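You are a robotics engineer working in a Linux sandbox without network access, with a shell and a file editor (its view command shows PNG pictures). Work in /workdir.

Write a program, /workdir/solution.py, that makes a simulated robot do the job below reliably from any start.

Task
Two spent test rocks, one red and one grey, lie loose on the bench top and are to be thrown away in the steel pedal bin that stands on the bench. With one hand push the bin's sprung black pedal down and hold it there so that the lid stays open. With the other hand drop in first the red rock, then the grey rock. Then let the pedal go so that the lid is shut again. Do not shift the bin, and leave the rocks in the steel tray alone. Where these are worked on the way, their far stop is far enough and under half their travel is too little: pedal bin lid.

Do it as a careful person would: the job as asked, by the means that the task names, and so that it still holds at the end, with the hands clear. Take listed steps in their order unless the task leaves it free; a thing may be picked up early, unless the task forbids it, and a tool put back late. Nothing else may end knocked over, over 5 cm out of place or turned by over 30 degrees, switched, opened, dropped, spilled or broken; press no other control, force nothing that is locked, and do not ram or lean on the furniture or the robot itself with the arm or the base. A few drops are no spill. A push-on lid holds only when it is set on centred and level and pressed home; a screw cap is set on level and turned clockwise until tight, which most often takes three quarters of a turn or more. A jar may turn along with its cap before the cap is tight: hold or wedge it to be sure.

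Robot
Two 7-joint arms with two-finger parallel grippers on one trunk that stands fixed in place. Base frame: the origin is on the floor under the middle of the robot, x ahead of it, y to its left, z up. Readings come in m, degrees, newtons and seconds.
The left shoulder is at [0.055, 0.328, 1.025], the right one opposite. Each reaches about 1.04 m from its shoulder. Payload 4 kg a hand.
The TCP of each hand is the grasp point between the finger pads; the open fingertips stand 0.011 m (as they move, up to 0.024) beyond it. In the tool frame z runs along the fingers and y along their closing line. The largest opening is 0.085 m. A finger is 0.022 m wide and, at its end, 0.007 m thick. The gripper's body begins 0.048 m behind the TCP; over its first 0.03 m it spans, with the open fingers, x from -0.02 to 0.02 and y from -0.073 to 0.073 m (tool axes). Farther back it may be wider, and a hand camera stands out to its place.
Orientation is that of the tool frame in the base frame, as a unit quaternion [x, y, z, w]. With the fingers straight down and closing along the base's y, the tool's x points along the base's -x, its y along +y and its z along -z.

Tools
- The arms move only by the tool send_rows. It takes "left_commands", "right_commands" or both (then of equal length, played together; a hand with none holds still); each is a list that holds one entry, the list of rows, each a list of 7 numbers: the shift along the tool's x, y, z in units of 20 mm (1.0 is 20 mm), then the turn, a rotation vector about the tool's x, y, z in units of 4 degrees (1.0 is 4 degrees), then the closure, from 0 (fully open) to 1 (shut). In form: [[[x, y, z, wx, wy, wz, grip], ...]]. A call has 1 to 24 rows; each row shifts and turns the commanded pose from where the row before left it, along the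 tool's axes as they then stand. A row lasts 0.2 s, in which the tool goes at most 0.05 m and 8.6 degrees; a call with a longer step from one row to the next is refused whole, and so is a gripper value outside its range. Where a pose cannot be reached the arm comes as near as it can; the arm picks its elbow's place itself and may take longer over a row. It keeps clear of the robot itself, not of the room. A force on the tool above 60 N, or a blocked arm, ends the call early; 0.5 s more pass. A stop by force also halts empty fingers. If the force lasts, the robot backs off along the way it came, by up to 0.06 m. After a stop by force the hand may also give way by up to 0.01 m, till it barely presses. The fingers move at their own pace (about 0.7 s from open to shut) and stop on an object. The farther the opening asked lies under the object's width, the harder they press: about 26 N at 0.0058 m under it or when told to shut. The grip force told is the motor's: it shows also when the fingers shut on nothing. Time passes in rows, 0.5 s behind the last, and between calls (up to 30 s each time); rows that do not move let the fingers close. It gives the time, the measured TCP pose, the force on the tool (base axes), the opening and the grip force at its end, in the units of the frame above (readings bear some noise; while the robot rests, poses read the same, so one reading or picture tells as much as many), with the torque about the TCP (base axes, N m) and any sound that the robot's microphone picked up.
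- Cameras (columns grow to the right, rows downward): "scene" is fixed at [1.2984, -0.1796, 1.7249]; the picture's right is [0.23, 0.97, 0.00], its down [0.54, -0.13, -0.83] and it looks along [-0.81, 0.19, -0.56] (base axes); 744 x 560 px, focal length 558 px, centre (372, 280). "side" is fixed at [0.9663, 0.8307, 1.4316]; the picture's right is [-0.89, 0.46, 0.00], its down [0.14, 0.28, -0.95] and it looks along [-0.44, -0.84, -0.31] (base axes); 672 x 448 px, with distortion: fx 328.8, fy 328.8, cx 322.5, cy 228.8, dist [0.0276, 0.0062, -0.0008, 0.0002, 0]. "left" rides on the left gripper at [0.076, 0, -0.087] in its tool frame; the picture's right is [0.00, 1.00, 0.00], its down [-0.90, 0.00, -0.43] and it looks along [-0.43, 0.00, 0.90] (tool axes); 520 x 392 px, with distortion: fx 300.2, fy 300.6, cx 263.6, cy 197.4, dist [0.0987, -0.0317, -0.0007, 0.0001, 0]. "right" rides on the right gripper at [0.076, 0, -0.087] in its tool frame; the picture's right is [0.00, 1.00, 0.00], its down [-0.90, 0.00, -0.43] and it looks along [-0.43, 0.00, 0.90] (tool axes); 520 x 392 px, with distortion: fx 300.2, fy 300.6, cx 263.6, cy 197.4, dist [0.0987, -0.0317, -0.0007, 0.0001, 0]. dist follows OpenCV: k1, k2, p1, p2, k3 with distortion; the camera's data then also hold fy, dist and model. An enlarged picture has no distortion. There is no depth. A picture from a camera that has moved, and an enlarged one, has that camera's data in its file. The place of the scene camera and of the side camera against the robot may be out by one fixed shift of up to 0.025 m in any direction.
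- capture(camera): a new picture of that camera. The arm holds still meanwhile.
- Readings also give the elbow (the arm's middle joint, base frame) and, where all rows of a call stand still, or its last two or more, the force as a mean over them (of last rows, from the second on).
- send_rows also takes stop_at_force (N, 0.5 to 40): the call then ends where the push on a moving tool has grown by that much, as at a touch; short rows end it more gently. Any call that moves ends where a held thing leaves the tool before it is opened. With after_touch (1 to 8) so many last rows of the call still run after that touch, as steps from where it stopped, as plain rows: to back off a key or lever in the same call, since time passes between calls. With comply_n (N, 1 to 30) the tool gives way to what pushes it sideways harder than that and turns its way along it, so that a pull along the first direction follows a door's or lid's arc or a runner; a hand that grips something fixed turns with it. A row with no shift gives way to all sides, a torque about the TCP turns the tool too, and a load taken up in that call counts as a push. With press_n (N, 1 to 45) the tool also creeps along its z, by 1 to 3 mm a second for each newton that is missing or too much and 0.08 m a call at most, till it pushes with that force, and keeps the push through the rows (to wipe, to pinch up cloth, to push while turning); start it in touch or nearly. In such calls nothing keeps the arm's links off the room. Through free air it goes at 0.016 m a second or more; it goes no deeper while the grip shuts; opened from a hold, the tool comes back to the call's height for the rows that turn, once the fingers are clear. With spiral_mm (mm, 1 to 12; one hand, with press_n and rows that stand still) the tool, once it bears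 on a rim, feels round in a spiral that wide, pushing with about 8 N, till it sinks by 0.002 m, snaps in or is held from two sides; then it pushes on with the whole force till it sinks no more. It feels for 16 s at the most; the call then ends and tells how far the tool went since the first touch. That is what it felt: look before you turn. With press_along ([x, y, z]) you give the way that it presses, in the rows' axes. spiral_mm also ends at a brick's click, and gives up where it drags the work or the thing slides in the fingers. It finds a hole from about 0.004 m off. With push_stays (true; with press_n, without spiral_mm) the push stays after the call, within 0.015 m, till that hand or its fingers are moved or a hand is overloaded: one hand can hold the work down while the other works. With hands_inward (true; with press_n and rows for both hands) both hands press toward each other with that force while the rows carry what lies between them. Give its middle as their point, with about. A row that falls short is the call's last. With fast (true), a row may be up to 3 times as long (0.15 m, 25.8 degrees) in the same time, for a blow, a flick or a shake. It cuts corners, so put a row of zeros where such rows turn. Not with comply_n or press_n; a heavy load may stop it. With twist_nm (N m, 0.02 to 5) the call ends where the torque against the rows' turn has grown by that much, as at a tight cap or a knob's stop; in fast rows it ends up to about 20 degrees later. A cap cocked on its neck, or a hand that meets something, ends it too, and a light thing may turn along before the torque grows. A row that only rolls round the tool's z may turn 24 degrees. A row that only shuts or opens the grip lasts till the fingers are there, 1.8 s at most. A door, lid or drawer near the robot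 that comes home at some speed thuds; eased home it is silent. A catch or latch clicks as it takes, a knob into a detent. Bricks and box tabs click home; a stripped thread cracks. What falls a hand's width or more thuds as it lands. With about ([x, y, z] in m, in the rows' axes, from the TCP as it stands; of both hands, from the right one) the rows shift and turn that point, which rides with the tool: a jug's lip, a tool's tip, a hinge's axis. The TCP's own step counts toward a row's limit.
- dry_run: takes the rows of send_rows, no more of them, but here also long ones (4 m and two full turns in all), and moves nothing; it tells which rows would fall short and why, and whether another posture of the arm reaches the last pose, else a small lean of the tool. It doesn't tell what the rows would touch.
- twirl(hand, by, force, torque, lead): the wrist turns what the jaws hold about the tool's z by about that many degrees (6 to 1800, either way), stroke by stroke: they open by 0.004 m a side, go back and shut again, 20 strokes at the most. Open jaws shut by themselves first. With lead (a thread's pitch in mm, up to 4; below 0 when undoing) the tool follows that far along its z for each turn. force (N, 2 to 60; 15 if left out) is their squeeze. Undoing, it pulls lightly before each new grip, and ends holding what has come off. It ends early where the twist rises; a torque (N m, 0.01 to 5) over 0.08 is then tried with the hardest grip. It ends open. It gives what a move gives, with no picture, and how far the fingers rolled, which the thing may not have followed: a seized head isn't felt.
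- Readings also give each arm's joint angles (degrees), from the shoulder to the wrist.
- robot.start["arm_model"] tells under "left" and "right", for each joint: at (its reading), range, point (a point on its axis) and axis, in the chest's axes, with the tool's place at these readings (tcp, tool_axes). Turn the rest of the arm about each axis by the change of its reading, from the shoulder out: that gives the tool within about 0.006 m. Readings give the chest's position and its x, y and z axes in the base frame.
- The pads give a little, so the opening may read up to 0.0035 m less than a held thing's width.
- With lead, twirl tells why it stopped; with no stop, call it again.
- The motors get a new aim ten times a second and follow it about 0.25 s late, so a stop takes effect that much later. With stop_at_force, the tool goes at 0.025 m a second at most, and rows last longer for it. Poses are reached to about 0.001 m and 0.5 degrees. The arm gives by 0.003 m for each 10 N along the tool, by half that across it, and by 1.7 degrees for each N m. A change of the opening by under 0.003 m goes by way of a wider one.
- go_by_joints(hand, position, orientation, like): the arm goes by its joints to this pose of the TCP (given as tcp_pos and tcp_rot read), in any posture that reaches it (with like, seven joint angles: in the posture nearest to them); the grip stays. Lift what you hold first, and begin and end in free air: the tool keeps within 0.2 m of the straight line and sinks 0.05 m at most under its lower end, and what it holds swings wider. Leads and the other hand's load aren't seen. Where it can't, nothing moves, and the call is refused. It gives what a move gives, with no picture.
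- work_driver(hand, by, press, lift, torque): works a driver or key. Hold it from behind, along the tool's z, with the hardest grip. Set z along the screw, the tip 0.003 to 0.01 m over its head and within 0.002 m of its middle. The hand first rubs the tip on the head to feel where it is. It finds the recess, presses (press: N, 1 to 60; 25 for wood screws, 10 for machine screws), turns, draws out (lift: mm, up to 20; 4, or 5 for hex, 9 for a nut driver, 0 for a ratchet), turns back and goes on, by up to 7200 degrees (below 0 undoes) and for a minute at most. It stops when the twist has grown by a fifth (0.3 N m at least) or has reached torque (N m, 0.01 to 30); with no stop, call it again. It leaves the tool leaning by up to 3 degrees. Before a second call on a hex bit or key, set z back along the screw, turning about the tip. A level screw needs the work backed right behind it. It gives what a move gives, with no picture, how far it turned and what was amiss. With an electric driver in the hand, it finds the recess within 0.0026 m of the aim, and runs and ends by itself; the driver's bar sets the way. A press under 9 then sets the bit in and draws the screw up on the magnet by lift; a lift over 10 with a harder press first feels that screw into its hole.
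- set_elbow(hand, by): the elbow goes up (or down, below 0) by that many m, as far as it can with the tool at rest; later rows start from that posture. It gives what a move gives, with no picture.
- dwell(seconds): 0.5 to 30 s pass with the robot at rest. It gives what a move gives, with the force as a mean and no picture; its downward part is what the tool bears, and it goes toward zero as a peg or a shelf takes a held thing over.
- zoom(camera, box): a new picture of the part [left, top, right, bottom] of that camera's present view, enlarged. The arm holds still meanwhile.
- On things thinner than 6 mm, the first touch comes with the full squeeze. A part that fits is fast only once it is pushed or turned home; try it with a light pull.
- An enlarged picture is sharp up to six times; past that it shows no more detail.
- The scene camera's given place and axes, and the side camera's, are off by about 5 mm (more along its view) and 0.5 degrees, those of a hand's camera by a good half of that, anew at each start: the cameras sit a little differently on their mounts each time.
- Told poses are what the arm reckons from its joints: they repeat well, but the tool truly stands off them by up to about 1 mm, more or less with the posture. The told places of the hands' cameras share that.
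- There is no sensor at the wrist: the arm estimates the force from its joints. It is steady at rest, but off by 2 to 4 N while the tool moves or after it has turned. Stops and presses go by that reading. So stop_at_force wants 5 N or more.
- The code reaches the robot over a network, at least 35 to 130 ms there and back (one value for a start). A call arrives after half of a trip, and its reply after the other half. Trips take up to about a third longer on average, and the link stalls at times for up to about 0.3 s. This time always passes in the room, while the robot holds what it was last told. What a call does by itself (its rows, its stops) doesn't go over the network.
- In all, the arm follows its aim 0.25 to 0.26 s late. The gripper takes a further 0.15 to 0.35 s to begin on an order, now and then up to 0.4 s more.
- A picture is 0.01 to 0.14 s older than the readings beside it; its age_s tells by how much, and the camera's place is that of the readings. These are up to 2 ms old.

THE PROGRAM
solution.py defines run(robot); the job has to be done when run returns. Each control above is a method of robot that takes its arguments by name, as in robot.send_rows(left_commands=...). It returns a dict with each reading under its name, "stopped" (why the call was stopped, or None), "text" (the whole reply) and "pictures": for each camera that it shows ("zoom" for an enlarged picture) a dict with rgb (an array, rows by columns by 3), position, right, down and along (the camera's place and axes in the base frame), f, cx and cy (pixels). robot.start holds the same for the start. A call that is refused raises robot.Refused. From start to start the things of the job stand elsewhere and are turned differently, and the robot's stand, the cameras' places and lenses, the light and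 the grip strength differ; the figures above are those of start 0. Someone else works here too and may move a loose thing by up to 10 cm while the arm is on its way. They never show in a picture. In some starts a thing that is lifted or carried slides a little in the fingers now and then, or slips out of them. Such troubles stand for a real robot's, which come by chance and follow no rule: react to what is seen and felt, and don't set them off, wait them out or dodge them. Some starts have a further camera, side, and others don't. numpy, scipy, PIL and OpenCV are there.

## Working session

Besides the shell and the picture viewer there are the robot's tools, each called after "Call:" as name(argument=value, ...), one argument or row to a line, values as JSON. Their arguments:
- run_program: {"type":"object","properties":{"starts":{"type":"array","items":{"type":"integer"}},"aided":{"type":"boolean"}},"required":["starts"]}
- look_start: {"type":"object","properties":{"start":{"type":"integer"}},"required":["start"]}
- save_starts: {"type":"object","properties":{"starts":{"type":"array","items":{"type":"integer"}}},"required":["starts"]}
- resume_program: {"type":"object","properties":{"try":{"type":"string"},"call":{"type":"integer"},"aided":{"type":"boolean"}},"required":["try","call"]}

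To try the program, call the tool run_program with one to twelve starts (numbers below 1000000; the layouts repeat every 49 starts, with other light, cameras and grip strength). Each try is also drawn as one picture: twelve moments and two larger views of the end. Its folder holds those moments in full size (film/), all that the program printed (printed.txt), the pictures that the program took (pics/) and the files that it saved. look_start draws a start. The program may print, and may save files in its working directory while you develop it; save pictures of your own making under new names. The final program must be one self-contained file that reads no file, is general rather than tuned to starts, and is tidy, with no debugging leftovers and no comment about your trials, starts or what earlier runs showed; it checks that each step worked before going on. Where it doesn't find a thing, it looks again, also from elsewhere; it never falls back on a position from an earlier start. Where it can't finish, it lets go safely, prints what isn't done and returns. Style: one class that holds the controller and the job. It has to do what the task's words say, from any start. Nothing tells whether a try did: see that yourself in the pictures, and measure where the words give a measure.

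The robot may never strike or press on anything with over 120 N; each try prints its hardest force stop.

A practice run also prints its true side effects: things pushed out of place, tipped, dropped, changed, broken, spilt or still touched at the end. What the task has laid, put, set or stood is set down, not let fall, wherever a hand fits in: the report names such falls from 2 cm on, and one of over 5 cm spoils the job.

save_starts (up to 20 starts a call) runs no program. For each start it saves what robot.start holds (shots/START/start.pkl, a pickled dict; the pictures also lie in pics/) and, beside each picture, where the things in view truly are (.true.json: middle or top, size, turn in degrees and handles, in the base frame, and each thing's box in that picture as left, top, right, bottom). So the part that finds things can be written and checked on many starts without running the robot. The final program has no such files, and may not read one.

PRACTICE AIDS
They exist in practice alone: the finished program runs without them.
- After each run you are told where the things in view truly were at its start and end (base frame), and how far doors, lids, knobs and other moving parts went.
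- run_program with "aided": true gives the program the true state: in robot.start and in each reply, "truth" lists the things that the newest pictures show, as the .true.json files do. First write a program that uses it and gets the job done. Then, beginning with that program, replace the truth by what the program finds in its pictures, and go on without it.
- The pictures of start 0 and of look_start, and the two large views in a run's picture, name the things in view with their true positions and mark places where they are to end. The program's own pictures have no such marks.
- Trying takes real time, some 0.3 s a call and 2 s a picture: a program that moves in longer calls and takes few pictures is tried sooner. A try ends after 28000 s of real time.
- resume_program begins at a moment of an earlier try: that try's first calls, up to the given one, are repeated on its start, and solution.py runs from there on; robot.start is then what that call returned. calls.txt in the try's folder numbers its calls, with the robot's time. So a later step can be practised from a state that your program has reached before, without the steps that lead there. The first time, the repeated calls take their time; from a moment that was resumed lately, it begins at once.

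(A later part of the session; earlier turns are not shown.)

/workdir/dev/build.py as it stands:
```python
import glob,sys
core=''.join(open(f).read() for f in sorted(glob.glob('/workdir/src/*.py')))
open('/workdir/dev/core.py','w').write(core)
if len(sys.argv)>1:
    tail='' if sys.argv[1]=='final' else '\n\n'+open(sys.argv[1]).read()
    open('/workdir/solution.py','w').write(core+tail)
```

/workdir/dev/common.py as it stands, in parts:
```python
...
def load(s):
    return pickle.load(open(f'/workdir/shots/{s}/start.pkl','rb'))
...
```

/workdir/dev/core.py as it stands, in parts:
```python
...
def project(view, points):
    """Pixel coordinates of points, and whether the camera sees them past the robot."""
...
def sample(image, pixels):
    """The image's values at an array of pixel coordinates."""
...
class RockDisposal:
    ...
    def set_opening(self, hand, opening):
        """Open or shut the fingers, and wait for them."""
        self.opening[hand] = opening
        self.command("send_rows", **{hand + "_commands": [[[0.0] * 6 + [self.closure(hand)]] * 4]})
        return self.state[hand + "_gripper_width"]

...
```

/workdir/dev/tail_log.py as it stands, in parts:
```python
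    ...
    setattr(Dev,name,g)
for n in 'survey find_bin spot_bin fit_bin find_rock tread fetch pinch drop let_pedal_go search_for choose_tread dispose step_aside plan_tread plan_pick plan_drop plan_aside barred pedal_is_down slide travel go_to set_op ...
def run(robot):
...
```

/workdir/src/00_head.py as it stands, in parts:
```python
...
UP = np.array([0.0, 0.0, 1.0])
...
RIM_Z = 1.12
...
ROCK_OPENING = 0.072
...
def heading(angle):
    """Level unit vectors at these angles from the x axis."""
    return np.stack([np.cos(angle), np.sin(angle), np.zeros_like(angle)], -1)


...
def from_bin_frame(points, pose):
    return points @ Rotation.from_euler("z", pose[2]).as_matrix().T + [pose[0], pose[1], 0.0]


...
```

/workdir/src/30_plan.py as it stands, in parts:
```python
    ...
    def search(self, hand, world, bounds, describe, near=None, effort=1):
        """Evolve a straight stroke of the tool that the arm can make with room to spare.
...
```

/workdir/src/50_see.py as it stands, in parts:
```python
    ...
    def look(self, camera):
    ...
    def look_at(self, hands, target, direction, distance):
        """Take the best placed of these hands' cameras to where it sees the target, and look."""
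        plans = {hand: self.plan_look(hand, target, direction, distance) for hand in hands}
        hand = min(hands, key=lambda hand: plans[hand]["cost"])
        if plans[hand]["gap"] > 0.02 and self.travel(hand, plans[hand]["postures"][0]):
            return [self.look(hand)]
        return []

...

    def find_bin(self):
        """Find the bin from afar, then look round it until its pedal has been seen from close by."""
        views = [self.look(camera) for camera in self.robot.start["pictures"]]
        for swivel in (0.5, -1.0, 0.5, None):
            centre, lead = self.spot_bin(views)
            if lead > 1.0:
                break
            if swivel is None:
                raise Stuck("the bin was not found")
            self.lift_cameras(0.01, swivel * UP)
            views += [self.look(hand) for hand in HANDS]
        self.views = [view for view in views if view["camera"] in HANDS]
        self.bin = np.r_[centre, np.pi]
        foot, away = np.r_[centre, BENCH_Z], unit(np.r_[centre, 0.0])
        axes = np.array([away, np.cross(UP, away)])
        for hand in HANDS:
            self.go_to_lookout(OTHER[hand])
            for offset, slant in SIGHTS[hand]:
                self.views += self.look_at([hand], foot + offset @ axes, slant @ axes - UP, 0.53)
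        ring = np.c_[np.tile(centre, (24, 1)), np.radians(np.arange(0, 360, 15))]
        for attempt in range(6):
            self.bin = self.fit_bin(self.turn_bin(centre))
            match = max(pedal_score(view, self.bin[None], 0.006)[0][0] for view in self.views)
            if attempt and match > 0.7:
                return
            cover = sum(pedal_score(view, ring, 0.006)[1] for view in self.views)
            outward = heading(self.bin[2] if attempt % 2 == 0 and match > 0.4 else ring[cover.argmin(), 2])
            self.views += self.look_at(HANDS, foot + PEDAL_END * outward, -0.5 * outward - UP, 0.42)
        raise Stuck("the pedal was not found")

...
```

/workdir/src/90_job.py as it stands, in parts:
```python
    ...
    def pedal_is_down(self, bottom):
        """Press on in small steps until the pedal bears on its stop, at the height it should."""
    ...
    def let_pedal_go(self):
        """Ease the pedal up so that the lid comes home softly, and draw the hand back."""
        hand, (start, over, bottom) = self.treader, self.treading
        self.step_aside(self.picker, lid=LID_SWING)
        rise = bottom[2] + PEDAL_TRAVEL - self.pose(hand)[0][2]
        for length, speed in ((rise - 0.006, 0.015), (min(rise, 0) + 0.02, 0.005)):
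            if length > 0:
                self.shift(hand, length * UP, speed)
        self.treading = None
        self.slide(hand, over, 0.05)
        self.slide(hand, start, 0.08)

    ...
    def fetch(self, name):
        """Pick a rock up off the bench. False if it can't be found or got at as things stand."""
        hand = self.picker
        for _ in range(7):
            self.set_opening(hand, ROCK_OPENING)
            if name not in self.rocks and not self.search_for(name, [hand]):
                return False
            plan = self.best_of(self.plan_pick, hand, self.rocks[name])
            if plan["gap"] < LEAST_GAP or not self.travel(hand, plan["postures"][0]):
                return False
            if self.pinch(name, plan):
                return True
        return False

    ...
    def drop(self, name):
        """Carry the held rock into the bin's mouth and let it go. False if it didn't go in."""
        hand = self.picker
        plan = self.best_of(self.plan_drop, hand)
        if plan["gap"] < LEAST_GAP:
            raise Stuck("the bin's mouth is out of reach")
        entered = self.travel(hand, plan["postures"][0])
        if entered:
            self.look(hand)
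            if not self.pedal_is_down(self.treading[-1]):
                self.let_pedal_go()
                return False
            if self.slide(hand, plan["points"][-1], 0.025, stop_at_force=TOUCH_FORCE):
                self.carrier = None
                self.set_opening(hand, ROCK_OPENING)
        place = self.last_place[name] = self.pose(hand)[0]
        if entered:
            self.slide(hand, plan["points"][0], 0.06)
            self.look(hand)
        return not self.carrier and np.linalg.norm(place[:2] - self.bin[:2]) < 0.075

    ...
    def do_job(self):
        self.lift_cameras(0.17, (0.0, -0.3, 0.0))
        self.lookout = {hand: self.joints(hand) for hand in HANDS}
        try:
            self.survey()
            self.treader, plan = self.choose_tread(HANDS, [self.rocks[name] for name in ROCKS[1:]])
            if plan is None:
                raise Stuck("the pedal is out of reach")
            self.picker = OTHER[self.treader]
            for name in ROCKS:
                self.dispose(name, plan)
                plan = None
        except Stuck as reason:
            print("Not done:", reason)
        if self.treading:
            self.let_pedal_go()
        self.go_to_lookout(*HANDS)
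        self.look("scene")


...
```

View /workdir/runs/009_start3/film.png

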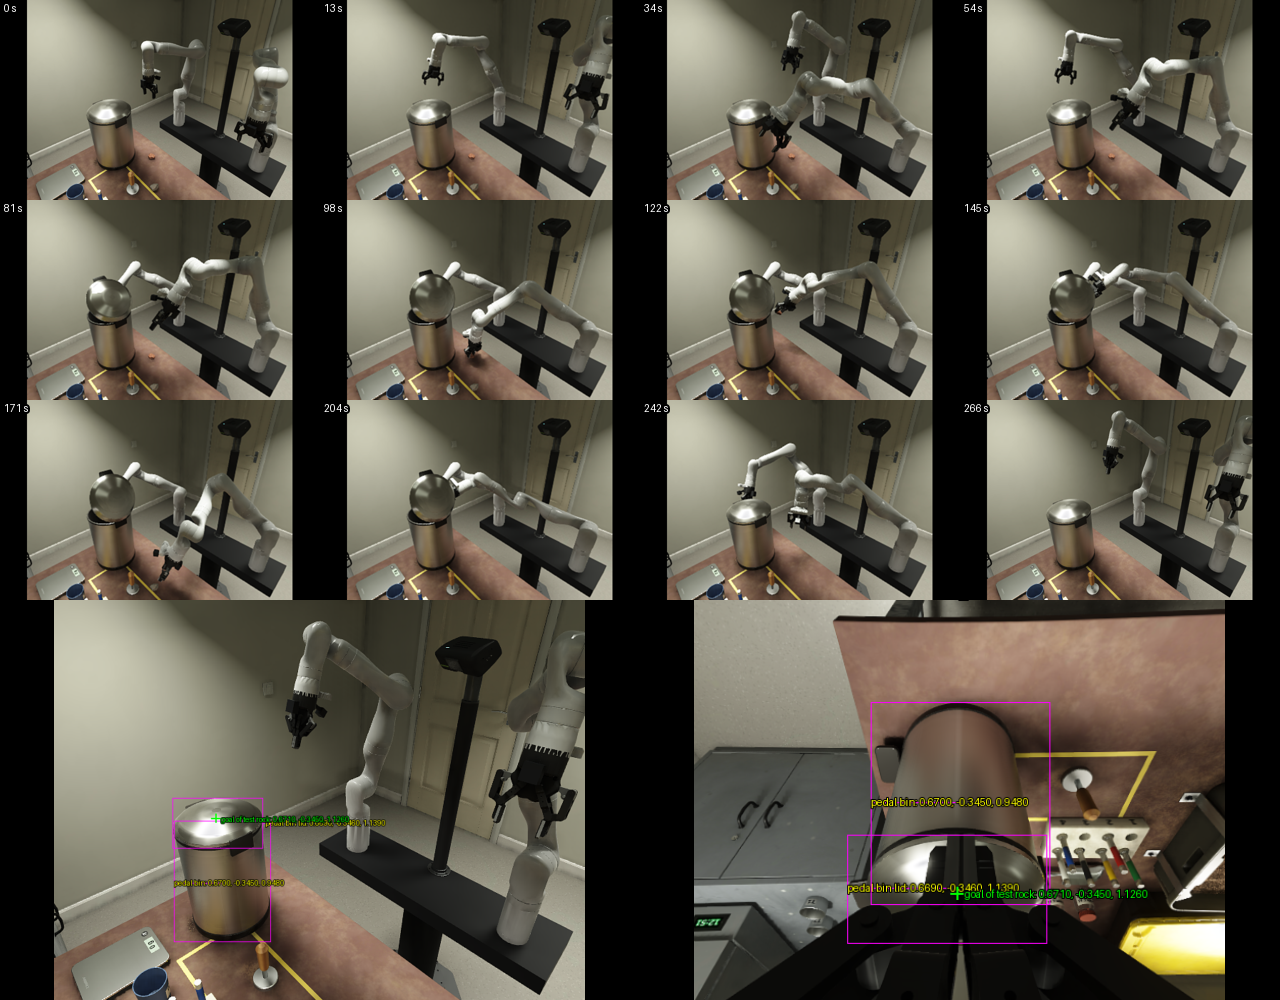

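```bash
cd /workdir/dev && cat > rv.py <<'E'
import sys,pickle,cv2,numpy as np,glob
ims=[]
for a in sys.argv[1:]:
    d,ks=a.split(':');raw=pickle.load(open(sorted(glob.glob(f'/workdir/runs/*{d}/views.pkl'))[-1],'rb'))[1]
    for k in ks.split(','):
        im=cv2.resize(raw[int(k)][1]['rgb'][:,:,::-1],(390,294),interpolation=cv2.INTER_AREA);cv2.putText(im,d+' #'+k,(3,16),0,.55,(0,255,0),2);ims.append(im)
ims+=[ims[0]*0]*(-len(ims)%4)
cv2.imwrite('/workdir/dev/a.png',np.vstack([np.hstack(ims[i:i+4]) for i in range(0,len(ims),4)]))
E
python3 rv.py start3:10,11,12,14,15,16,19,20 start0:10,12,13,14,16,17,18,19; cd ..; grep -h -E "thud|click|set_opening left  -> 0.0[2-5]|height" runs/009_start[015]/log.txt | cut -c1-150
```

```text
  77.0  47     !! send_rows None ['heard: click'] [([0.543, -0.203, 0.818], [-4.2, 0.4, 10.6], 0.0), ([0.478, 0.044, 1.014], [2.3, -1.7, -1.1], 0.0853
  81.1  52       height -0.0028 [-4.6, 0.0, 16.2]
  95.2  60       set_opening left  -> 0.044
 106.8  68       height -0.0028 [-3.9, -0.7, 16.7]
 112.1  70     !! send_rows None ['heard: thud'] [([0.544, -0.203, 0.811], [-3.9, -0.6, 16.8], 0.0), ([0.679, -0.161, 1.153], [-0.2, 0.8, 0.4], 0.0728
 130.8  81       set_opening left  -> 0.037
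 145.0  88       height -0.0028 [-3.4, -1.0, 16.4]
 151.8  90     !! send_rows None ['heard: thud'] [([0.544, -0.202, 0.811], [-3.5, -1.2, 15.6], 0.0), ([0.736, -0.187, 1.106], [1.6, -0.5, -1.2], 0.072
 168.1  98   !! send_rows None ['heard: thud'] [([0.544, -0.201, 0.849], [0.1, -2.0, 0.7], 0.0), ([0.583, 0.09, 1.094], [-2.1, -0.4, -1.6], 0.0725)]
  63.6  41     !! send_rows None ['heard: click'] [([0.517, -0.337, 0.819], [-1.4, 2.4, 10.0], 0.0), ([0.472, 0.095, 1.159], [2.0, -1.5, -0.7], 0.0853
  68.2  47       height -0.0024 [-3.1, 1.1, 17.7]
  80.8  54       set_opening left  -> 0.041
 102.5  66       height -0.0024 [-4.0, 1.4, 17.5]
 110.8  69     !! send_rows None ['heard: thud'] [([0.517, -0.337, 0.811], [-3.5, 1.5, 16.9], 0.0), ([0.674, -0.224, 1.077], [2.5, 0.9, -1.4], 0.0727)
 136.7  85       set_opening left  -> 0.038
 155.0  96       height -0.0024 [-4.7, 2.1, 16.5]
 161.2  98     !! send_rows None ['heard: thud'] [([0.518, -0.337, 0.811], [-4.0, 1.6, 17.2], 0.0), ([0.647, -0.222, 1.114], [-0.7, 0.8, 0.7], 0.0724)
 178.9 109   !! send_rows None ['heard: thud'] [([0.516, -0.336, 0.848], [-0.3, 2.1, -1.2], 0.0), ([0.376, -0.177, 1.143], [-1.6, -0.6, 0.0], 0.0724)]
  63.5  41       set_opening left  -> 0.041
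  94.0  56     !! send_rows None ['heard: click'] [([0.668, 0.119, 0.822], [0.8, -2.3, 11.0], 0.0), ([0.612, 0.346, 0.874], [2.0, -0.9, 0.2], 0.0409)]
  99.5  63       height -0.0027 [-0.7, -3.1, 15.0]
 113.3  73       height -0.0027 [-0.8, -3.6, 14.1]
 118.6  75     !! send_rows None ['heard: thud'] [([0.668, 0.119, 0.812], [-0.4, -3.5, 14.1], 0.0), ([0.723, -0.016, 1.141], [0.0, -1.3, 2.6], 0.0725)
 139.9  89       set_opening left  -> 0.037
 152.5  97       height -0.0027 [-1.2, -3.9, 15.6]
 158.9  99     !! send_rows None ['heard: thud'] [([0.668, 0.119, 0.812], [-0.6, -3.8, 15.7], 0.0), ([0.741, -0.066, 1.113], [-0.9, 0.3, 1.2], 0.072)]
 170.6 104   !! send_rows None ['heard: thud'] [([0.668, 0.119, 0.842], [1.3, -2.0, -2.3], 0.0), ([0.519, 0.04, 1.235], [-0.1, -0.9, 1.1], 0.072)]
```

View /workdir/dev/a.png

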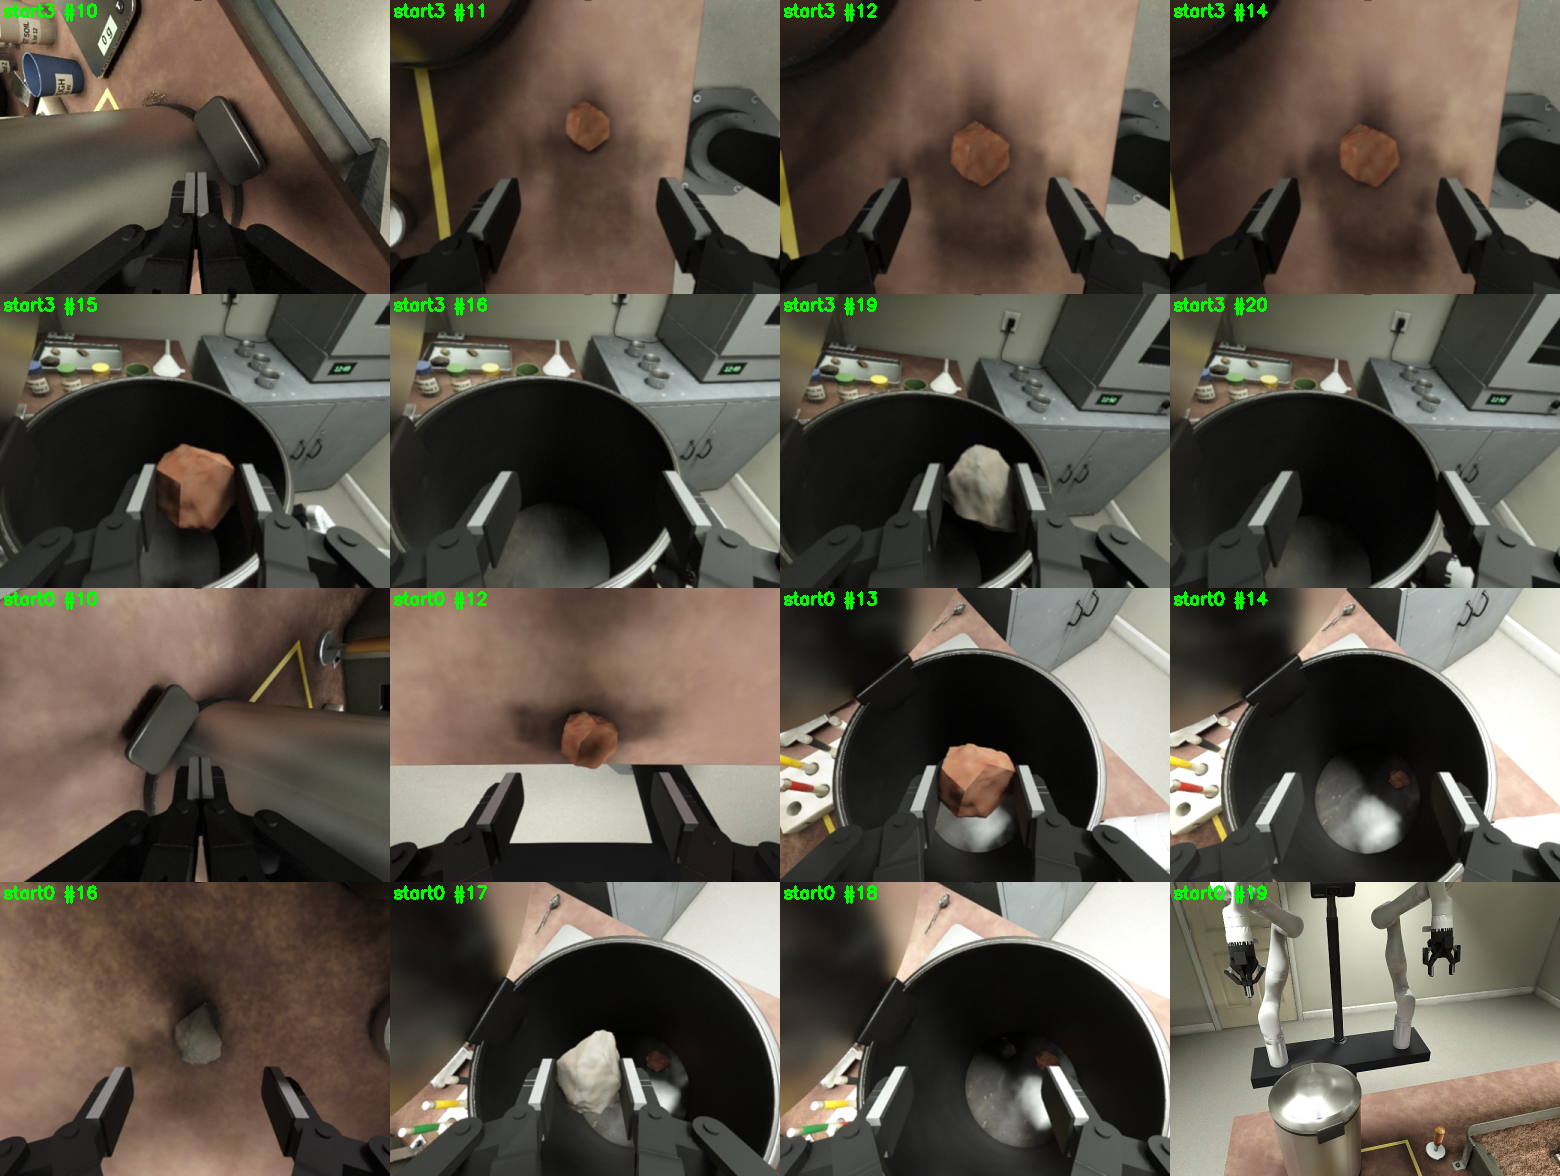

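```bash
cd /workdir && python3 - <<'E'
p='src/90_job.py';s=open(p).read()
s=s.replace("((rise - 0.006, 0.015), (min(rise, 0) + 0.02, 0.005))","((rise - 0.008, 0.012), (min(rise, 0.008) + 0.006, 0.002))")
s=s.replace('''            self.set_opening(hand, ROCK_OPENING)
            if name not in self.rocks and''','''            if self.treading and not self.pedal_is_down(self.treading[-1]):
                return False
            self.set_opening(hand, ROCK_OPENING)
            if name not in self.rocks and''')
s=s.replace('''            self.look(hand)
            if not self.pedal_is_down(self.treading[-1]):''','''            self.mouth_darkness(self.look(hand))
            if not self.pedal_is_down(self.treading[-1]):''')
s=s.replace('''            self.look(hand)
        return not self.carrier''','''        return not self.carrier''')
s=s.replace('''        self.look("scene")
''','''        self.mouth_darkness(self.look("scene"))
        self.mouth_darkness(self.look(self.treader))
''')
open(p,'w').write(s)
p='src/50_see.py';s=open(p).read()
s=s.replace('''    def find_bin(self):''','''    def mouth_darkness(self, view):
        """The share of the bin's mouth that looks black, as it does under an open lid, or None."""
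        spots = np.vstack([radius * heading(np.linspace(-1.9, 1.9, 20)) for radius in (0.03, 0.06, 0.09)])
        pixels, seen = project(view, from_bin_frame(spots + RIM_Z * UP, self.bin))
        return np.percentile(np.exp(sample(view["light"], pixels)[seen]) - 12, [10, 30, 50, 70, 90]).round() if seen.sum() > 10 else None

    def find_bin(self):''')
open(p,'w').write(s)
E
sed -i "s/barred pedal_is_down/barred mouth_darkness pedal_is_down/" dev/tail_log.py; python3 dev/build.py dev/tail_log.py && python3 -c "import solution"
cat > dev/sumrun.py <<'E'
import sys,glob,re
for d in sorted(glob.glob('/workdir/runs/%s_start*'%sys.argv[1]),key=lambda x:int(x.split('start')[1])):
    L=open(d+'/log.txt').read().split('\n');print('==',d.split('/')[-1],len(L))
    for l in L:
        if re.search(sys.argv[2],l): print(l[:int(sys.argv[3]) if len(sys.argv)>3 else 150])
E
```

```text
(no output)
```

Call:
run_program(
  starts=[4,12,19,21,23,24,25,26,29,30,34,35],
)

```text
start 4: the program ran to its end; ended at 207 s after 110 calls; force stops 0; side effects: none; picture: runs/010_start4/film.png
truly, at the start (base frame, m): pedal bin lid middle [0.382, -0.66, 1.138], turned to -0.0 degrees (shut 0.0, open 94.0); test rock middle [0.47, -0.373, 0.789], turned 51.0 degrees; pedal bin middle [0.383, -0.66, 0.947], turned -104.0 degrees; test rock middle [0.573, -0.281, 0.789], turned -153.0 degrees; pedal middle [0.238, -0.624, 0.814], turned to -0.0 degrees (shut 0.0, open 6.0)
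truly, at the end (base frame, m): pedal bin lid middle [0.382, -0.66, 1.138], turned to -0.0 degrees (shut 0.0, open 94.0); test rock middle [0.42, -0.65, 0.813], turned 78.0 degrees; pedal bin middle [0.383, -0.661, 0.947], turned -104.0 degrees; test rock middle [0.301, -0.636, 0.812], turned -128.0 degrees
truly, parts that move: pedal bin lid turns from 0 (shut) to 94 (open) degrees: -0 at the start, -0 to 68.2 on the way, -0 at the end; pedal turns from 0 (shut) to 6 (open) degrees: -0 at the start, -0 to 6.5 on the way, -0 at the end; bench scale tare button slides from 0 (shut) to 2 (open) mm: -0 at the start, -0 to -0 on the way, -0 at the end

start 12: the program ran to its end; ended at 221 s after 126 calls; force stops 0; side effects: none; picture: runs/010_start12/film.png
truly, at the start (base frame, m): pedal bin lid middle [0.681, -0.082, 1.138], turned to -0.0 degrees (shut 0.0, open 94.0); test rock middle [0.472, -0.04, 0.789], turned 127.0 degrees; pedal bin middle [0.681, -0.083, 0.947], turned -174.0 degrees; test rock middle [0.537, 0.204, 0.789], turned 69.0 degrees
truly, at the end (base frame, m): pedal bin lid middle [0.681, -0.082, 1.138], turned to -0.0 degrees (shut 0.0, open 94.0); test rock middle [0.739, -0.122, 0.813], turned 155.0 degrees; pedal bin middle [0.681, -0.083, 0.947], turned -174.0 degrees; test rock middle [0.676, -0.173, 0.813], turned 171.0 degrees
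truly, parts that move: pedal bin lid turns from 0 (shut) to 94 (open) degrees: -0 at the start, -0 to 68.2 on the way, -0 at the end; pedal turns from 0 (shut) to 6 (open) degrees: -0 at the start, -0 to 6.5 on the way, -0 at the end; bench scale tare button slides from 0 (shut) to 2 (open) mm: -0 at the start, -0 to -0 on the way, -0 at the end

start 19: the program crashed; ended at 115 s after 62 calls; force stops 0; side effects: none; picture: runs/010_start19/film.png
truly, at the start (base frame, m): pedal bin lid middle [0.679, -0.281, 1.138], turned to -0.0 degrees (shut 0.0, open 94.0); test rock middle [0.497, 0.195, 0.789], turned 175.0 degrees; pedal bin middle [0.678, -0.28, 0.947], turned 45.0 degrees; test rock middle [0.619, 0.303, 0.789], turned -26.0 degrees
truly, at the end (base frame, m): pedal bin lid middle [0.679, -0.281, 1.138], turned to -0.0 degrees (shut 0.0, open 94.0); test rock middle [0.497, 0.195, 0.789], turned 175.0 degrees; pedal bin middle [0.678, -0.28, 0.947], turned 45.0 degrees; test rock middle [0.619, 0.303, 0.789], turned -26.0 degrees
truly, parts that move: pedal bin lid turns from 0 (shut) to 94 (open) degrees: -0 at the start, -0 to -0 on the way, -0 at the end; pedal turns from 0 (shut) to 6 (open) degrees: -0 at the start, -0 to -0 on the way, -0 at the end; bench scale tare button slides from 0 (shut) to 2 (open) mm: -0 at the start, -0 to -0 on the way, -0 at the end
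Not done: the pedal is out of reach
Traceback (most recent call last):
  File "solution.py", line 1262, in run
    try: J.do_job()
         ~~~~~~~~^^
  File "solution.py", line 1215, in do_job
    self.mouth_darkness(self.look(self.treader))
                        ~~~~~~~~~^^^^^^^^^^^^^^
  File "solution.py", line 1244, in look
    v=super().look(camera);self.calls+=1
  File "solution.py", line 773, in look
    picture = self.robot.capture(camera=camera)["pictures"][camera]
              ~~~~~~~~~~~~~~~~~~^^^^^^^^^^^^^^^
Refused: no such camera

start 21: the program ran to its end; ended at 252 s after 153 calls; force stops 0; side effects: none; picture: runs/010_start21/film.png
truly, at the start (base frame, m): pedal bin lid middle [0.614, -0.101, 1.138], turned to -0.0 degrees (shut 0.0, open 94.0); test rock middle [0.632, 0.088, 0.789], turned 3.0 degrees; pedal bin middle [0.614, -0.1, 0.947], turned 0.0 degrees; test rock middle [0.62, 0.351, 0.789], turned -39.0 degrees; pedal middle [0.614, -0.25, 0.814], turned to -0.0 degrees (shut 0.0, open 6.0)
truly, at the end (base frame, m): pedal bin lid middle [0.615, -0.101, 1.138], turned to -0.0 degrees (shut 0.0, open 94.0); test rock middle [0.543, -0.16, 0.813], turned 163.0 degrees; pedal bin middle [0.615, -0.1, 0.947], turned 0.0 degrees; test rock middle [0.523, -0.116, 0.813], turned 124.0 degrees
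truly, parts that move: pedal bin lid turns from 0 (shut) to 94 (open) degrees: -0 at the start, -0 to 68.2 on the way, -0 at the end; pedal turns from 0 (shut) to 6 (open) degrees: -0 at the start, -0 to 6.5 on the way, -0 at the end; bench scale tare button slides from 0 (shut) to 2 (open) mm: -0 at the start, -0 to -0 on the way, -0 at the end
STOP t=88 stopped in row 4 (left hand): the held thing left the tool; the commanded pose is now the

start 23: the program ran to its end; ended at 255 s after 154 calls; force stops 0; side effects: none; picture: runs/010_start23/film.png
truly, at the start (base frame, m): pedal bin lid middle [0.713, -0.101, 1.138], turned to -0.0 degrees (shut 0.0, open 94.0); test rock middle [0.641, 0.068, 0.789], turned 62.0 degrees; pedal bin middle [0.713, -0.1, 0.947], turned 0.0 degrees; test rock middle [0.818, 0.314, 0.789], turned 172.0 degrees
truly, at the end (base frame, m): pedal bin lid middle [0.714, -0.101, 1.138], turned to -0.0 degrees (shut 0.0, open 94.0); test rock middle [0.791, -0.067, 0.807], turned -178.0 degrees; pedal bin middle [0.714, -0.1, 0.947], turned 0.0 degrees; test rock middle [0.669, -0.162, 0.812], turned -73.0 degrees
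truly, parts that move: pedal bin lid turns from 0 (shut) to 94 (open) degrees: -0 at the start, -0 to 68.2 on the way, -0 at the end; pedal turns from 0 (shut) to 6 (open) degrees: -0 at the start, -0 to 6.5 on the way, -0 at the end; bench scale tare button slides from 0 (shut) to 2 (open) mm: -0 at the start, -0 to -0 on the way, -0 at the end

start 24: the program ran to its end; ended at 214 s after 114 calls; force stops 0; side effects: none; picture: runs/010_start24/film.png
truly, at the start (base frame, m): pedal bin lid middle [0.624, -0.204, 1.138], turned to -0.0 degrees (shut 0.0, open 94.0); test rock middle [0.42, -0.175, 0.789], turned -132.0 degrees; pedal bin middle [0.625, -0.204, 0.947], turned -88.0 degrees; test rock middle [0.506, 0.08, 0.789], turned -64.0 degrees; pedal middle [0.475, -0.208, 0.814], turned to -0.0 degrees (shut 0.0, open 6.0)
truly, at the end (base frame, m): pedal bin lid middle [0.624, -0.204, 1.138], turned to -0.0 degrees (shut 0.0, open 94.0); test rock middle [0.697, -0.23, 0.807], turned -2.0 degrees; pedal bin middle [0.625, -0.204, 0.947], turned -89.0 degrees; test rock middle [0.535, -0.181, 0.816], turned 81.0 degrees
truly, parts that move: pedal bin lid turns from 0 (shut) to 94 (open) degrees: -0 at the start, -0 to 68.2 on the way, -0 at the end; pedal turns from 0 (shut) to 6 (open) degrees: -0 at the start, -0 to 6.5 on the way, -0 at the end; bench scale tare button slides from 0 (shut) to 2 (open) mm: -0 at the start, -0 to -0 on the way, -0 at the end

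start 25: the program ran to its end; ended at 265 s after 146 calls; force stops 0; side effects: none; picture: runs/010_start25/film.png
truly, at the start (base frame, m): pedal bin lid middle [0.686, -0.274, 1.138], turned to -0.0 degrees (shut 0.0, open 94.0); test rock middle [0.656, 0.079, 0.789], turned -91.0 degrees; pedal bin middle [0.685, -0.274, 0.947], turned 82.0 degrees; test rock middle [0.5, 0.311, 0.789], turned -161.0 degrees; soil tamper middle [0.582, 0.13, 0.842], turned -90.0 degrees
truly, at the end (base frame, m): pedal bin lid middle [0.686, -0.274, 1.138], turned to -0.0 degrees (shut 0.0, open 94.0); test rock middle [0.772, -0.294, 0.813], turned -20.0 degrees; pedal bin middle [0.685, -0.274, 0.947], turned 82.0 degrees; test rock middle [0.758, -0.219, 0.812], turned 17.0 degrees
truly, parts that move: pedal bin lid turns from 0 (shut) to 94 (open) degrees: -0 at the start, -0 to 68.2 on the way, -0 at the end; pedal turns from 0 (shut) to 6 (open) degrees: -0 at the start, -0 to 6.5 on the way, -0 at the end; bench scale tare button slides from 0 (shut) to 2 (open) mm: -0 at the start, -0 to -0 on the way, -0 at the end

start 26: the program ran to its end; ended at 116 s after 73 calls; force stops 0; side effects: none; picture: runs/010_start26/film.png
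truly, at the start (base frame, m): pedal bin lid middle [0.689, -0.224, 1.138], turned to -0.0 degrees (shut 0.0, open 94.0); test rock middle [0.861, 0.056, 0.789], turned 93.0 degrees; pedal bin middle [0.689, -0.225, 0.947], turned 147.0 degrees; test rock middle [0.813, 0.269, 0.789], turned -169.0 degrees
truly, at the end (base frame, m): pedal bin lid middle [0.689, -0.224, 1.138], turned to -0.0 degrees (shut 0.0, open 94.0); test rock middle [0.897, 0.033, 0.789], turned -2.0 degrees; pedal bin middle [0.689, -0.225, 0.947], turned 147.0 degrees; test rock middle [0.813, 0.269, 0.789], turned -169.0 degrees
truly, parts that move: pedal bin lid turns from 0 (shut) to 94 (open) degrees: -0 at the start, -0 to -0 on the way, -0 at the end; bench scale tare button slides from 0 (shut) to 2 (open) mm: -0 at the start, -0 to -0 on the way, -0 at the end; pedal turns from 0 (shut) to 6 (open) degrees: -0 at the start, -0 to -0 on the way, -0 at the end
STOP t=64 stopped in row 4 (left hand): the held thing left the tool; the commanded pose is now the 
STOP t=79 stopped in row 5 (left hand): the held thing left the tool; the commanded pose is now the 
Not done: the red rock could not be picked up

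start 29: the program ran to its end; ended at 230 s after 128 calls; force stops 0; side effects: none; picture: runs/010_start29/film.png
truly, at the start (base frame, m): pedal bin lid middle [0.676, -0.221, 1.138], turned to -0.0 degrees (shut 0.0, open 94.0); test rock middle [0.604, 0.079, 0.789], turned 103.0 degrees; pedal bin middle [0.675, -0.221, 0.947], turned 84.0 degrees; test rock middle [0.652, 0.207, 0.789], turned -73.0 degrees
truly, at the end (base frame, m): pedal bin lid middle [0.677, -0.221, 1.138], turned to -0.0 degrees (shut 0.0, open 94.0); test rock middle [0.696, -0.243, 0.813], turned 58.0 degrees; pedal bin middle [0.676, -0.221, 0.947], turned 84.0 degrees; test rock middle [0.675, -0.133, 0.812], turned 74.0 degrees
truly, parts that move: pedal bin lid turns from 0 (shut) to 94 (open) degrees: -0 at the start, -0 to 68.2 on the way, -0 at the end; pedal turns from 0 (shut) to 6 (open) degrees: -0 at the start, -0 to 6.5 on the way, -0 at the end; bench scale tare button slides from 0 (shut) to 2 (open) mm: -0 at the start, -0 to -0 on the way, -0 at the end

start 30: the program ran to its end; ended at 341 s after 174 calls; force stops 0; side effects: none; picture: runs/010_start30/film.png
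truly, at the start (base frame, m): pedal bin lid middle [0.683, -0.15, 1.138], turned to -0.0 degrees (shut 0.0, open 94.0); test rock middle [0.464, 0.202, 0.789], turned 164.0 degrees; pedal bin middle [0.682, -0.151, 0.947], turned 120.0 degrees; test rock middle [0.516, 0.35, 0.789], turned 105.0 degrees
truly, at the end (base frame, m): pedal bin lid middle [0.683, -0.15, 1.138], turned to -0.0 degrees (shut 0.0, open 94.0); test rock middle [0.67, -0.233, 0.819], turned 3.0 degrees; pedal bin middle [0.683, -0.151, 0.947], turned 120.0 degrees; test rock middle [0.7, -0.204, 0.812], turned -105.0 degrees; pedal middle [0.812, -0.075, 0.814], turned to -0.0 degrees (shut 0.0, open 6.0); sleeved rod middle [0.91, -0.02, 0.855], turned 60.0 degrees; sleeved rod middle [0.91, 0.1, 0.855], turned -40.0 degrees; soil tamper middle [0.686, 0.18, 0.842], turned -90.0 degrees; sleeved rod middle [0.97, 0.04, 0.855], turned -150.0 degrees; rod rack middle [0.94, 0.07, 0.796], turned -90.0 degrees; sleeved rod middle [0.97, -0.02, 0.855], turned -100.0 degrees; sleeved rod middle [0.97, 0.1, 0.855], turned 160.0 degrees; sleeved rod middle [0.97, 0.16, 0.855], turned 110.0 degrees; weighing cup middle [0.98, -0.16, 0.815], turned -90.0 degrees; soil scoop middle [1.11, 0.05, 0.796], turned -90.0 degrees; soil cup middle [1.12, -0.15, 0.823], turned -90.0 degrees
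truly, parts that move: pedal bin lid turns from 0 (shut) to 94 (open) degrees: -0 at the start, -0 to 68.2 on the way, -0 at the end; pedal turns from 0 (shut) to 6 (open) degrees: -0 at the start, -0 to 6.5 on the way, -0 at the end

start 34: the program ran to its end; ended at 423 s after 257 calls; force stops 0; side effects: none; picture: runs/010_start34/film.png
truly, at the start (base frame, m): pedal bin lid middle [0.641, -0.229, 1.138], turned to -0.0 degrees (shut 0.0, open 94.0); test rock middle [0.535, 0.142, 0.789], turned -115.0 degrees; pedal bin middle [0.64, -0.23, 0.947], turned 119.0 degrees; test rock middle [0.609, 0.261, 0.789], turned -59.0 degrees
truly, at the end (base frame, m): pedal bin lid middle [0.642, -0.229, 1.138], turned to -0.0 degrees (shut 0.0, open 94.0); test rock middle [0.706, -0.192, 0.807], turned -42.0 degrees; pedal bin middle [0.641, -0.23, 0.947], turned 119.0 degrees; test rock middle [0.655, -0.222, 0.813], turned -95.0 degrees
truly, parts that move: pedal bin lid turns from 0 (shut) to 94 (open) degrees: -0 at the start, -0 to 68.3 on the way, -0 at the end; pedal turns from 0 (shut) to 6 (open) degrees: -0 at the start, -0 to 6.5 on the way, -0 at the end; bench scale tare button slides from 0 (shut) to 2 (open) mm: -0 at the start, -0 to -0 on the way, -0 at the end

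start 35: the program crashed; ended at 70 s after 48 calls; force stops 0; side effects: none; picture: runs/010_start35/film.png
truly, at the start (base frame, m): pedal bin lid middle [0.746, -0.149, 1.138], turned to -0.0 degrees (shut 0.0, open 94.0); test rock middle [0.634, 0.034, 0.789], turned 172.0 degrees; pedal bin middle [0.745, -0.149, 0.947], turned 96.0 degrees; test rock middle [0.533, 0.138, 0.789], turned -138.0 degrees
truly, at the end (base frame, m): pedal bin lid middle [0.746, -0.149, 1.138], turned to -0.0 degrees (shut 0.0, open 94.0); test rock middle [0.634, 0.034, 0.789], turned 172.0 degrees; pedal bin middle [0.745, -0.149, 0.947], turned 96.0 degrees; test rock middle [0.533, 0.138, 0.789], turned -138.0 degrees
truly, parts that move: pedal bin lid turns from 0 (shut) to 94 (open) degrees: -0 at the start, -0 to -0 on the way, -0 at the end; pedal turns from 0 (shut) to 6 (open) degrees: -0 at the start, -0 to -0 on the way, -0 at the end
Not done: the pedal is out of reach
Traceback (most recent call last):
  File "solution.py", line 1262, in run
    try: J.do_job()
         ~~~~~~~~^^
  File "solution.py", line 1215, in do_job
    self.mouth_darkness(self.look(self.treader))
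                        ~~~~~~~~~^^^^^^^^^^^^^^
  File "solution.py", line 1244, in look
    v=super().look(camera);self.calls+=1
  File "solution.py", line 773, in look
    picture = self.robot.capture(camera=camera)["pictures"][camera]
              ~~~~~~~~~~~~~~~~~~^^^^^^^^^^^^^^^
Refused: no such camera
```

```bash
cd /workdir; wc -l src/*.py; sed -n '/find_rock red/,$p' runs/010_start26/log.txt | cut -c1-170 | head -70; python3 dev/sumrun.py 010 'set_opening.*-> 0.0[2-5]|choose_tread  ->|go_to left|go_to right|travel|mouth' 140 | cut -c1-140
```

```text
  148 src/00_head.py
  172 src/10_pictures.py
  131 src/20_arm.py
  128 src/30_plan.py
  107 src/35_route.py
   83 src/40_move.py
  247 src/50_see.py
  203 src/90_job.py
 1219 total
  34.2  25   find_rock red  -> rock [0.859, 0.055]
  34.2  25   find_rock grey  -> rock [0.812, 0.267]
  34.2  25 survey  -> None
  34.2  25 > choose_tread
  34.2  25   plan_tread right 1 -> gap 0.028 cost 0.018 genes [0.162, 0.01, 1.318, 0.842, 1.763]
  34.2  25   plan_drop left 1 -> gap 0.032 cost 0.020 genes [-0.002, 0.034, -0.013, -0.993, 0.712, -3.114, 0.02]
  34.2  25   plan_pick left 1 -> gap 0.064 cost 0.003 genes [-1.31, -0.164, -0.012]
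  34.2  25 choose_tread  -> [right, gap 0.028 cost 0.018 genes [0.162, 0.01, 1.318, 0.842, 1.763]]
  34.2  25 > dispose red
  34.2  25   plan_pick left  -> gap -0.002 cost 0.054 genes [3.553, -0.64, 0.051]
  34.2  25   barred red  -> True
  34.2  25   > fetch red
  41.2  26     set_opening left  -> 0.072
  41.2  26     plan_pick left 1 -> gap 0.035 cost 0.024 genes [2.234, 0.516, 0.19]
  53.9  34     > pinch red
  53.9  35       look left #10
  53.9  35       find_rock red  -> rock [0.859, 0.059]
  57.3  37       look left #11
  57.3  37       find_rock red  -> rock [0.86, 0.06]
  62.6  39       set_opening left  -> 0.027
  65.3  40       !! send_rows stopped in row 4 (left hand): the held thing left the tool; the commanded pose is now the measured one [] [([0.372, -0.335, 1.3], [-1.4, -1.
  65.3  40       slide left  -> False
  65.3  40     pinch red  -> False
  67.5  41     set_opening left  -> 0.072
  67.5  41     plan_pick left 1 -> gap 0.032 cost 0.022 genes [2.233, 0.529, 0.181]
  69.0  42     > pinch red
  69.0  43       look left #12
  69.0  43       find_rock red  -> rock [0.87, 0.06]
  72.5  45       look left #13
  72.5  45       find_rock red  -> rock [0.871, 0.06]
  77.4  47       set_opening left  -> 0.029
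  80.3  48       !! send_rows stopped in row 5 (left hand): the held thing left the tool; the commanded pose is now the measured one [] [([0.372, -0.335, 1.3], [-0.5, -1.
  80.3  48       slide left  -> False
  80.3  48     pinch red  -> False
  82.5  49     set_opening left  -> 0.072
  82.5  49     plan_pick left 1 -> gap 0.027 cost 0.024 genes [2.274, 0.584, 0.207]
  86.1  52     > pinch red
  86.1  53       look left #14
  86.1  53       find_rock red  -> rock [0.868, 0.054]
  89.2  55       look left #15
  89.2  55       find_rock red  -> rock [0.867, 0.054]
  94.3  57       set_opening left  -> 0.000
  96.5  58       set_opening left  -> 0.072
  98.8  59     pinch red  -> False
 100.2  60     set_opening left  -> 0.072
 100.2  60     plan_pick left 1 -> gap 0.025 cost 0.021 genes [2.178, 0.566, 0.171]
 101.5  61     > pinch red
 101.5  62       look left #16
 101.5  62       find_rock red  -> rock [0.895, 0.036]
 102.5  63     pinch red  -> False
 103.8  64     set_opening left  -> 0.072
 103.8  64     plan_pick left 1 -> gap -0.008 cost 0.067 genes [1.829, 0.723, 0.016]
 103.8  64     plan_pick left 2 -> gap -0.008 cost 0.066 genes [1.84, 0.69, 0.049]
 103.8  64     plan_pick left 4 -> gap -0.008 cost 0.066 genes [1.843, 0.681, 0.062]
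 103.8  64   fetch red  -> False
 115.5  70 look scene #17
 115.5  70 mouth_darkness  -> [142.0, 175.0, 215.0, 246.0, 255.0]
 115.5  71 look right #18
 115.5  71 mouth_darkness  -> [106.0, 122.0, 163.0, 168.0, 182.0]
== 010_start4 96
  48.2  29 choose_tread  -> [right, gap 0.023 cost 0.014 genes [0.161, -0.013, 0.611, 0.69, 1.874]]
  86.4  47       set_opening left  -> 0.040
  94.6  51     mouth_darkness  -> [9.0, 13.0, 66.0, 138.0, 153.0]
 125.5  68       set_opening left  -> 0.039
 140.4  77     mouth_darkness  -> [13.0, 16.0, 24.0, 34.0, 81.0]
 206.4 109 mouth_darkness  -> [126.0, 224.0, 242.0, 254.0, 255.0]
 206.4 110 mouth_darkness  -> None
== 010_start12 95
  46.9  35 choose_tread  -> [right, gap 0.019 cost 0.018 genes [0.154, -0.001, 1.05, 0.842, -1.297]]
 104.6  68       set_opening left  -> 0.046
 123.1  78     mouth_darkness  -> [6.0, 11.0, 16.0, 51.0, 115.0]
 153.0  93       set_opening left  -> 0.038
 162.8  98     mouth_darkness  -> [13.0, 18.0, 30.0, 98.0, 238.0]
 220.4 125 mouth_darkness  -> [173.0, 231.0, 244.0, 248.0, 249.0]
 220.4 126 mouth_darkness  -> [68.0, 74.0, 85.0, 101.0, 161.0]
== 010_start19 45
  59.7  43 choose_tread  -> [None, None]
 114.5  61 mouth_darkness  -> [131.0, 157.0, 183.0, 222.0, 249.0]
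== 010_start21 110
  43.4  34 choose_tread  -> [right, gap 0.025 cost 0.014 genes [0.162, 0.003, -0.869, 0.699, -1.798]]
  87.0  57       set_opening left  -> 0.046
 117.6  75       set_opening left  -> 0.044
 142.4  87     mouth_darkness  -> [4.0, 5.0, 8.0, 18.0, 183.0]
 176.8 105       set_opening left  -> 0.037
 196.9 117     mouth_darkness  -> [4.0, 5.0, 10.0, 16.0, 146.0]
 251.6 151 mouth_darkness  -> [76.0, 92.0, 127.0, 217.0, 247.0]
 251.6 152 mouth_darkness  -> [74.0, 90.0, 104.0, 168.0, 215.0]
== 010_start23 96
  63.6  47 choose_tread  -> [right, gap 0.025 cost 0.014 genes [0.162, 0.002, -0.881, 0.707, -1.796]]
 105.6  68       set_opening left  -> 0.042
 134.8  87     mouth_darkness  -> [9.0, 12.0, 13.0, 21.0, 254.0]
 155.7 100     go_to left  -> False
 170.1 108       set_opening left  -> 0.037
 195.3 123     mouth_darkness  -> [15.0, 20.0, 23.0, 29.0, 45.0]
 254.7 153 mouth_darkness  -> [89.0, 129.0, 154.0, 228.0, 249.0]
 254.7 154 mouth_darkness  -> [120.0, 150.0, 208.0, 243.0, 255.0]
== 010_start24 98
  41.4  30 choose_tread  -> [right, gap 0.024 cost 0.015 genes [0.161, 0.008, 1.127, 0.699, 1.713]]
  89.9  50       set_opening left  -> 0.042
 110.0  60     mouth_darkness  -> [6.0, 10.0, 12.0, 16.0, 18.0]
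 138.4  77       set_opening left  -> 0.037
 158.9  88     mouth_darkness  -> [5.0, 7.0, 9.0, 47.0, 126.0]
 213.9 113 mouth_darkness  -> [119.0, 210.0, 254.0, 255.0, 255.0]
 213.9 114 mouth_darkness  -> [81.0, 91.0, 120.0, 238.0, 255.0]
== 010_start25 110
  67.9  45 choose_tread  -> [right, gap 0.009 cost 0.037 genes [0.161, -0.037, -1.923, 1.056, -2.027]]
 124.9  68       set_opening left  -> 0.041
 142.1  80     mouth_darkness  -> [11.0, 12.0, 13.0, 15.0, 104.0]
 173.1  96       set_opening left  -> 0.037
 190.1 107     mouth_darkness  -> [11.0, 15.0, 17.0, 19.0, 97.0]
 264.1 145 mouth_darkness  -> [133.0, 178.0, 231.0, 249.0, 254.0]
 264.1 146 mouth_darkness  -> None
== 010_start26 76
  34.2  25 choose_tread  -> [right, gap 0.028 cost 0.018 genes [0.162, 0.01, 1.318, 0.842, 1.763]]
  62.6  39       set_opening left  -> 0.027
  77.4  47       set_opening left  -> 0.029
 115.5  70 mouth_darkness  -> [142.0, 175.0, 215.0, 246.0, 255.0]
 115.5  71 mouth_darkness  -> [106.0, 122.0, 163.0, 168.0, 182.0]
== 010_start29 111
  63.4  44 choose_tread  -> [right, gap 0.008 cost 0.037 genes [0.156, -0.036, -1.891, 1.044, -1.996]]
 118.8  67       set_opening left  -> 0.041
 136.4  76     mouth_darkness  -> [6.0, 9.0, 10.0, 11.0, 13.0]
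 163.3  90       set_opening left  -> 0.038
 173.3  97     mouth_darkness  -> [9.0, 12.0, 13.0, 14.0, 16.0]
 229.3 127 mouth_darkness  -> [87.0, 103.0, 140.0, 180.0, 194.0]
 229.3 128 mouth_darkness  -> None
== 010_start30 174
  58.0  41 choose_tread  -> [right, gap 0.008 cost 0.044 genes [0.162, 0.036, 1.911, 0.96, 2.05]]
 134.0  75   choose_tread  -> [right, gap 0.009 cost 0.035 genes [0.16, 0.037, 1.91, 1.044, 2.015]]
 177.7  94   choose_tread  -> [right, gap 0.011 cost 0.034 genes [0.161, 0.037, 1.893, 1.027, 2.008]]
 224.9 117       set_opening left  -> 0.044
 243.3 126     mouth_darkness  -> [9.0, 10.0, 12.0, 83.0, 196.0]
 269.2 140       set_opening left  -> 0.037
 279.3 147     mouth_darkness  -> [6.0, 7.0, 8.0, 22.0, 96.0]
 306.7 159 travel right  -> False
 341.0 173 mouth_darkness  -> [95.0, 131.0, 157.0, 210.0, 230.0]
 341.0 174 mouth_darkness  -> None
== 010_start34 232
  43.7  29 choose_tread  -> [right, gap 0.016 cost 0.031 genes [0.158, 0.034, 1.622, 1.032, 0.901]]
 248.4 158       set_opening left  -> 0.041
 251.2 159   choose_tread  -> [right, gap 0.019 cost 0.030 genes [0.16, 0.035, 1.627, 1.031, 0.918]]
 258.7 161       go_to left  -> False
 260.0 162       go_to left  -> False
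 260.0 162       go_to left  -> False
 260.0 162       travel left  -> False
 260.0 162   choose_tread  -> [right, gap 0.016 cost 0.033 genes [0.163, 0.024, 1.661, 1.027, -1.077]]
 262.8 163       go_to left  -> False
 262.8 163       go_to left  -> False
 262.8 163       go_to left  -> False
 262.8 163       travel left  -> False
 262.8 163   choose_tread  -> [right, gap 0.016 cost 0.032 genes [0.159, 0.03, 1.62, 1.042, 0.894]]
 313.6 192     mouth_darkness  -> [5.0, 6.0, 8.0, 86.0, 127.0]
 339.2 205       set_opening left  -> 0.038
 352.7 214     mouth_darkness  -> [7.0, 8.0, 9.0, 13.0, 122.0]
 422.9 250 mouth_darkness  -> [103.0, 125.0, 182.0, 232.0, 237.0]
 422.9 251 mouth_darkness  -> [66.0, 73.0, 82.0, 88.0, 106.0]
== 010_start35 30
  46.7  36 choose_tread  -> [None, None]
  70.1  47 mouth_darkness  -> [149.0, 213.0, 251.0, 254.0, 255.0]
```

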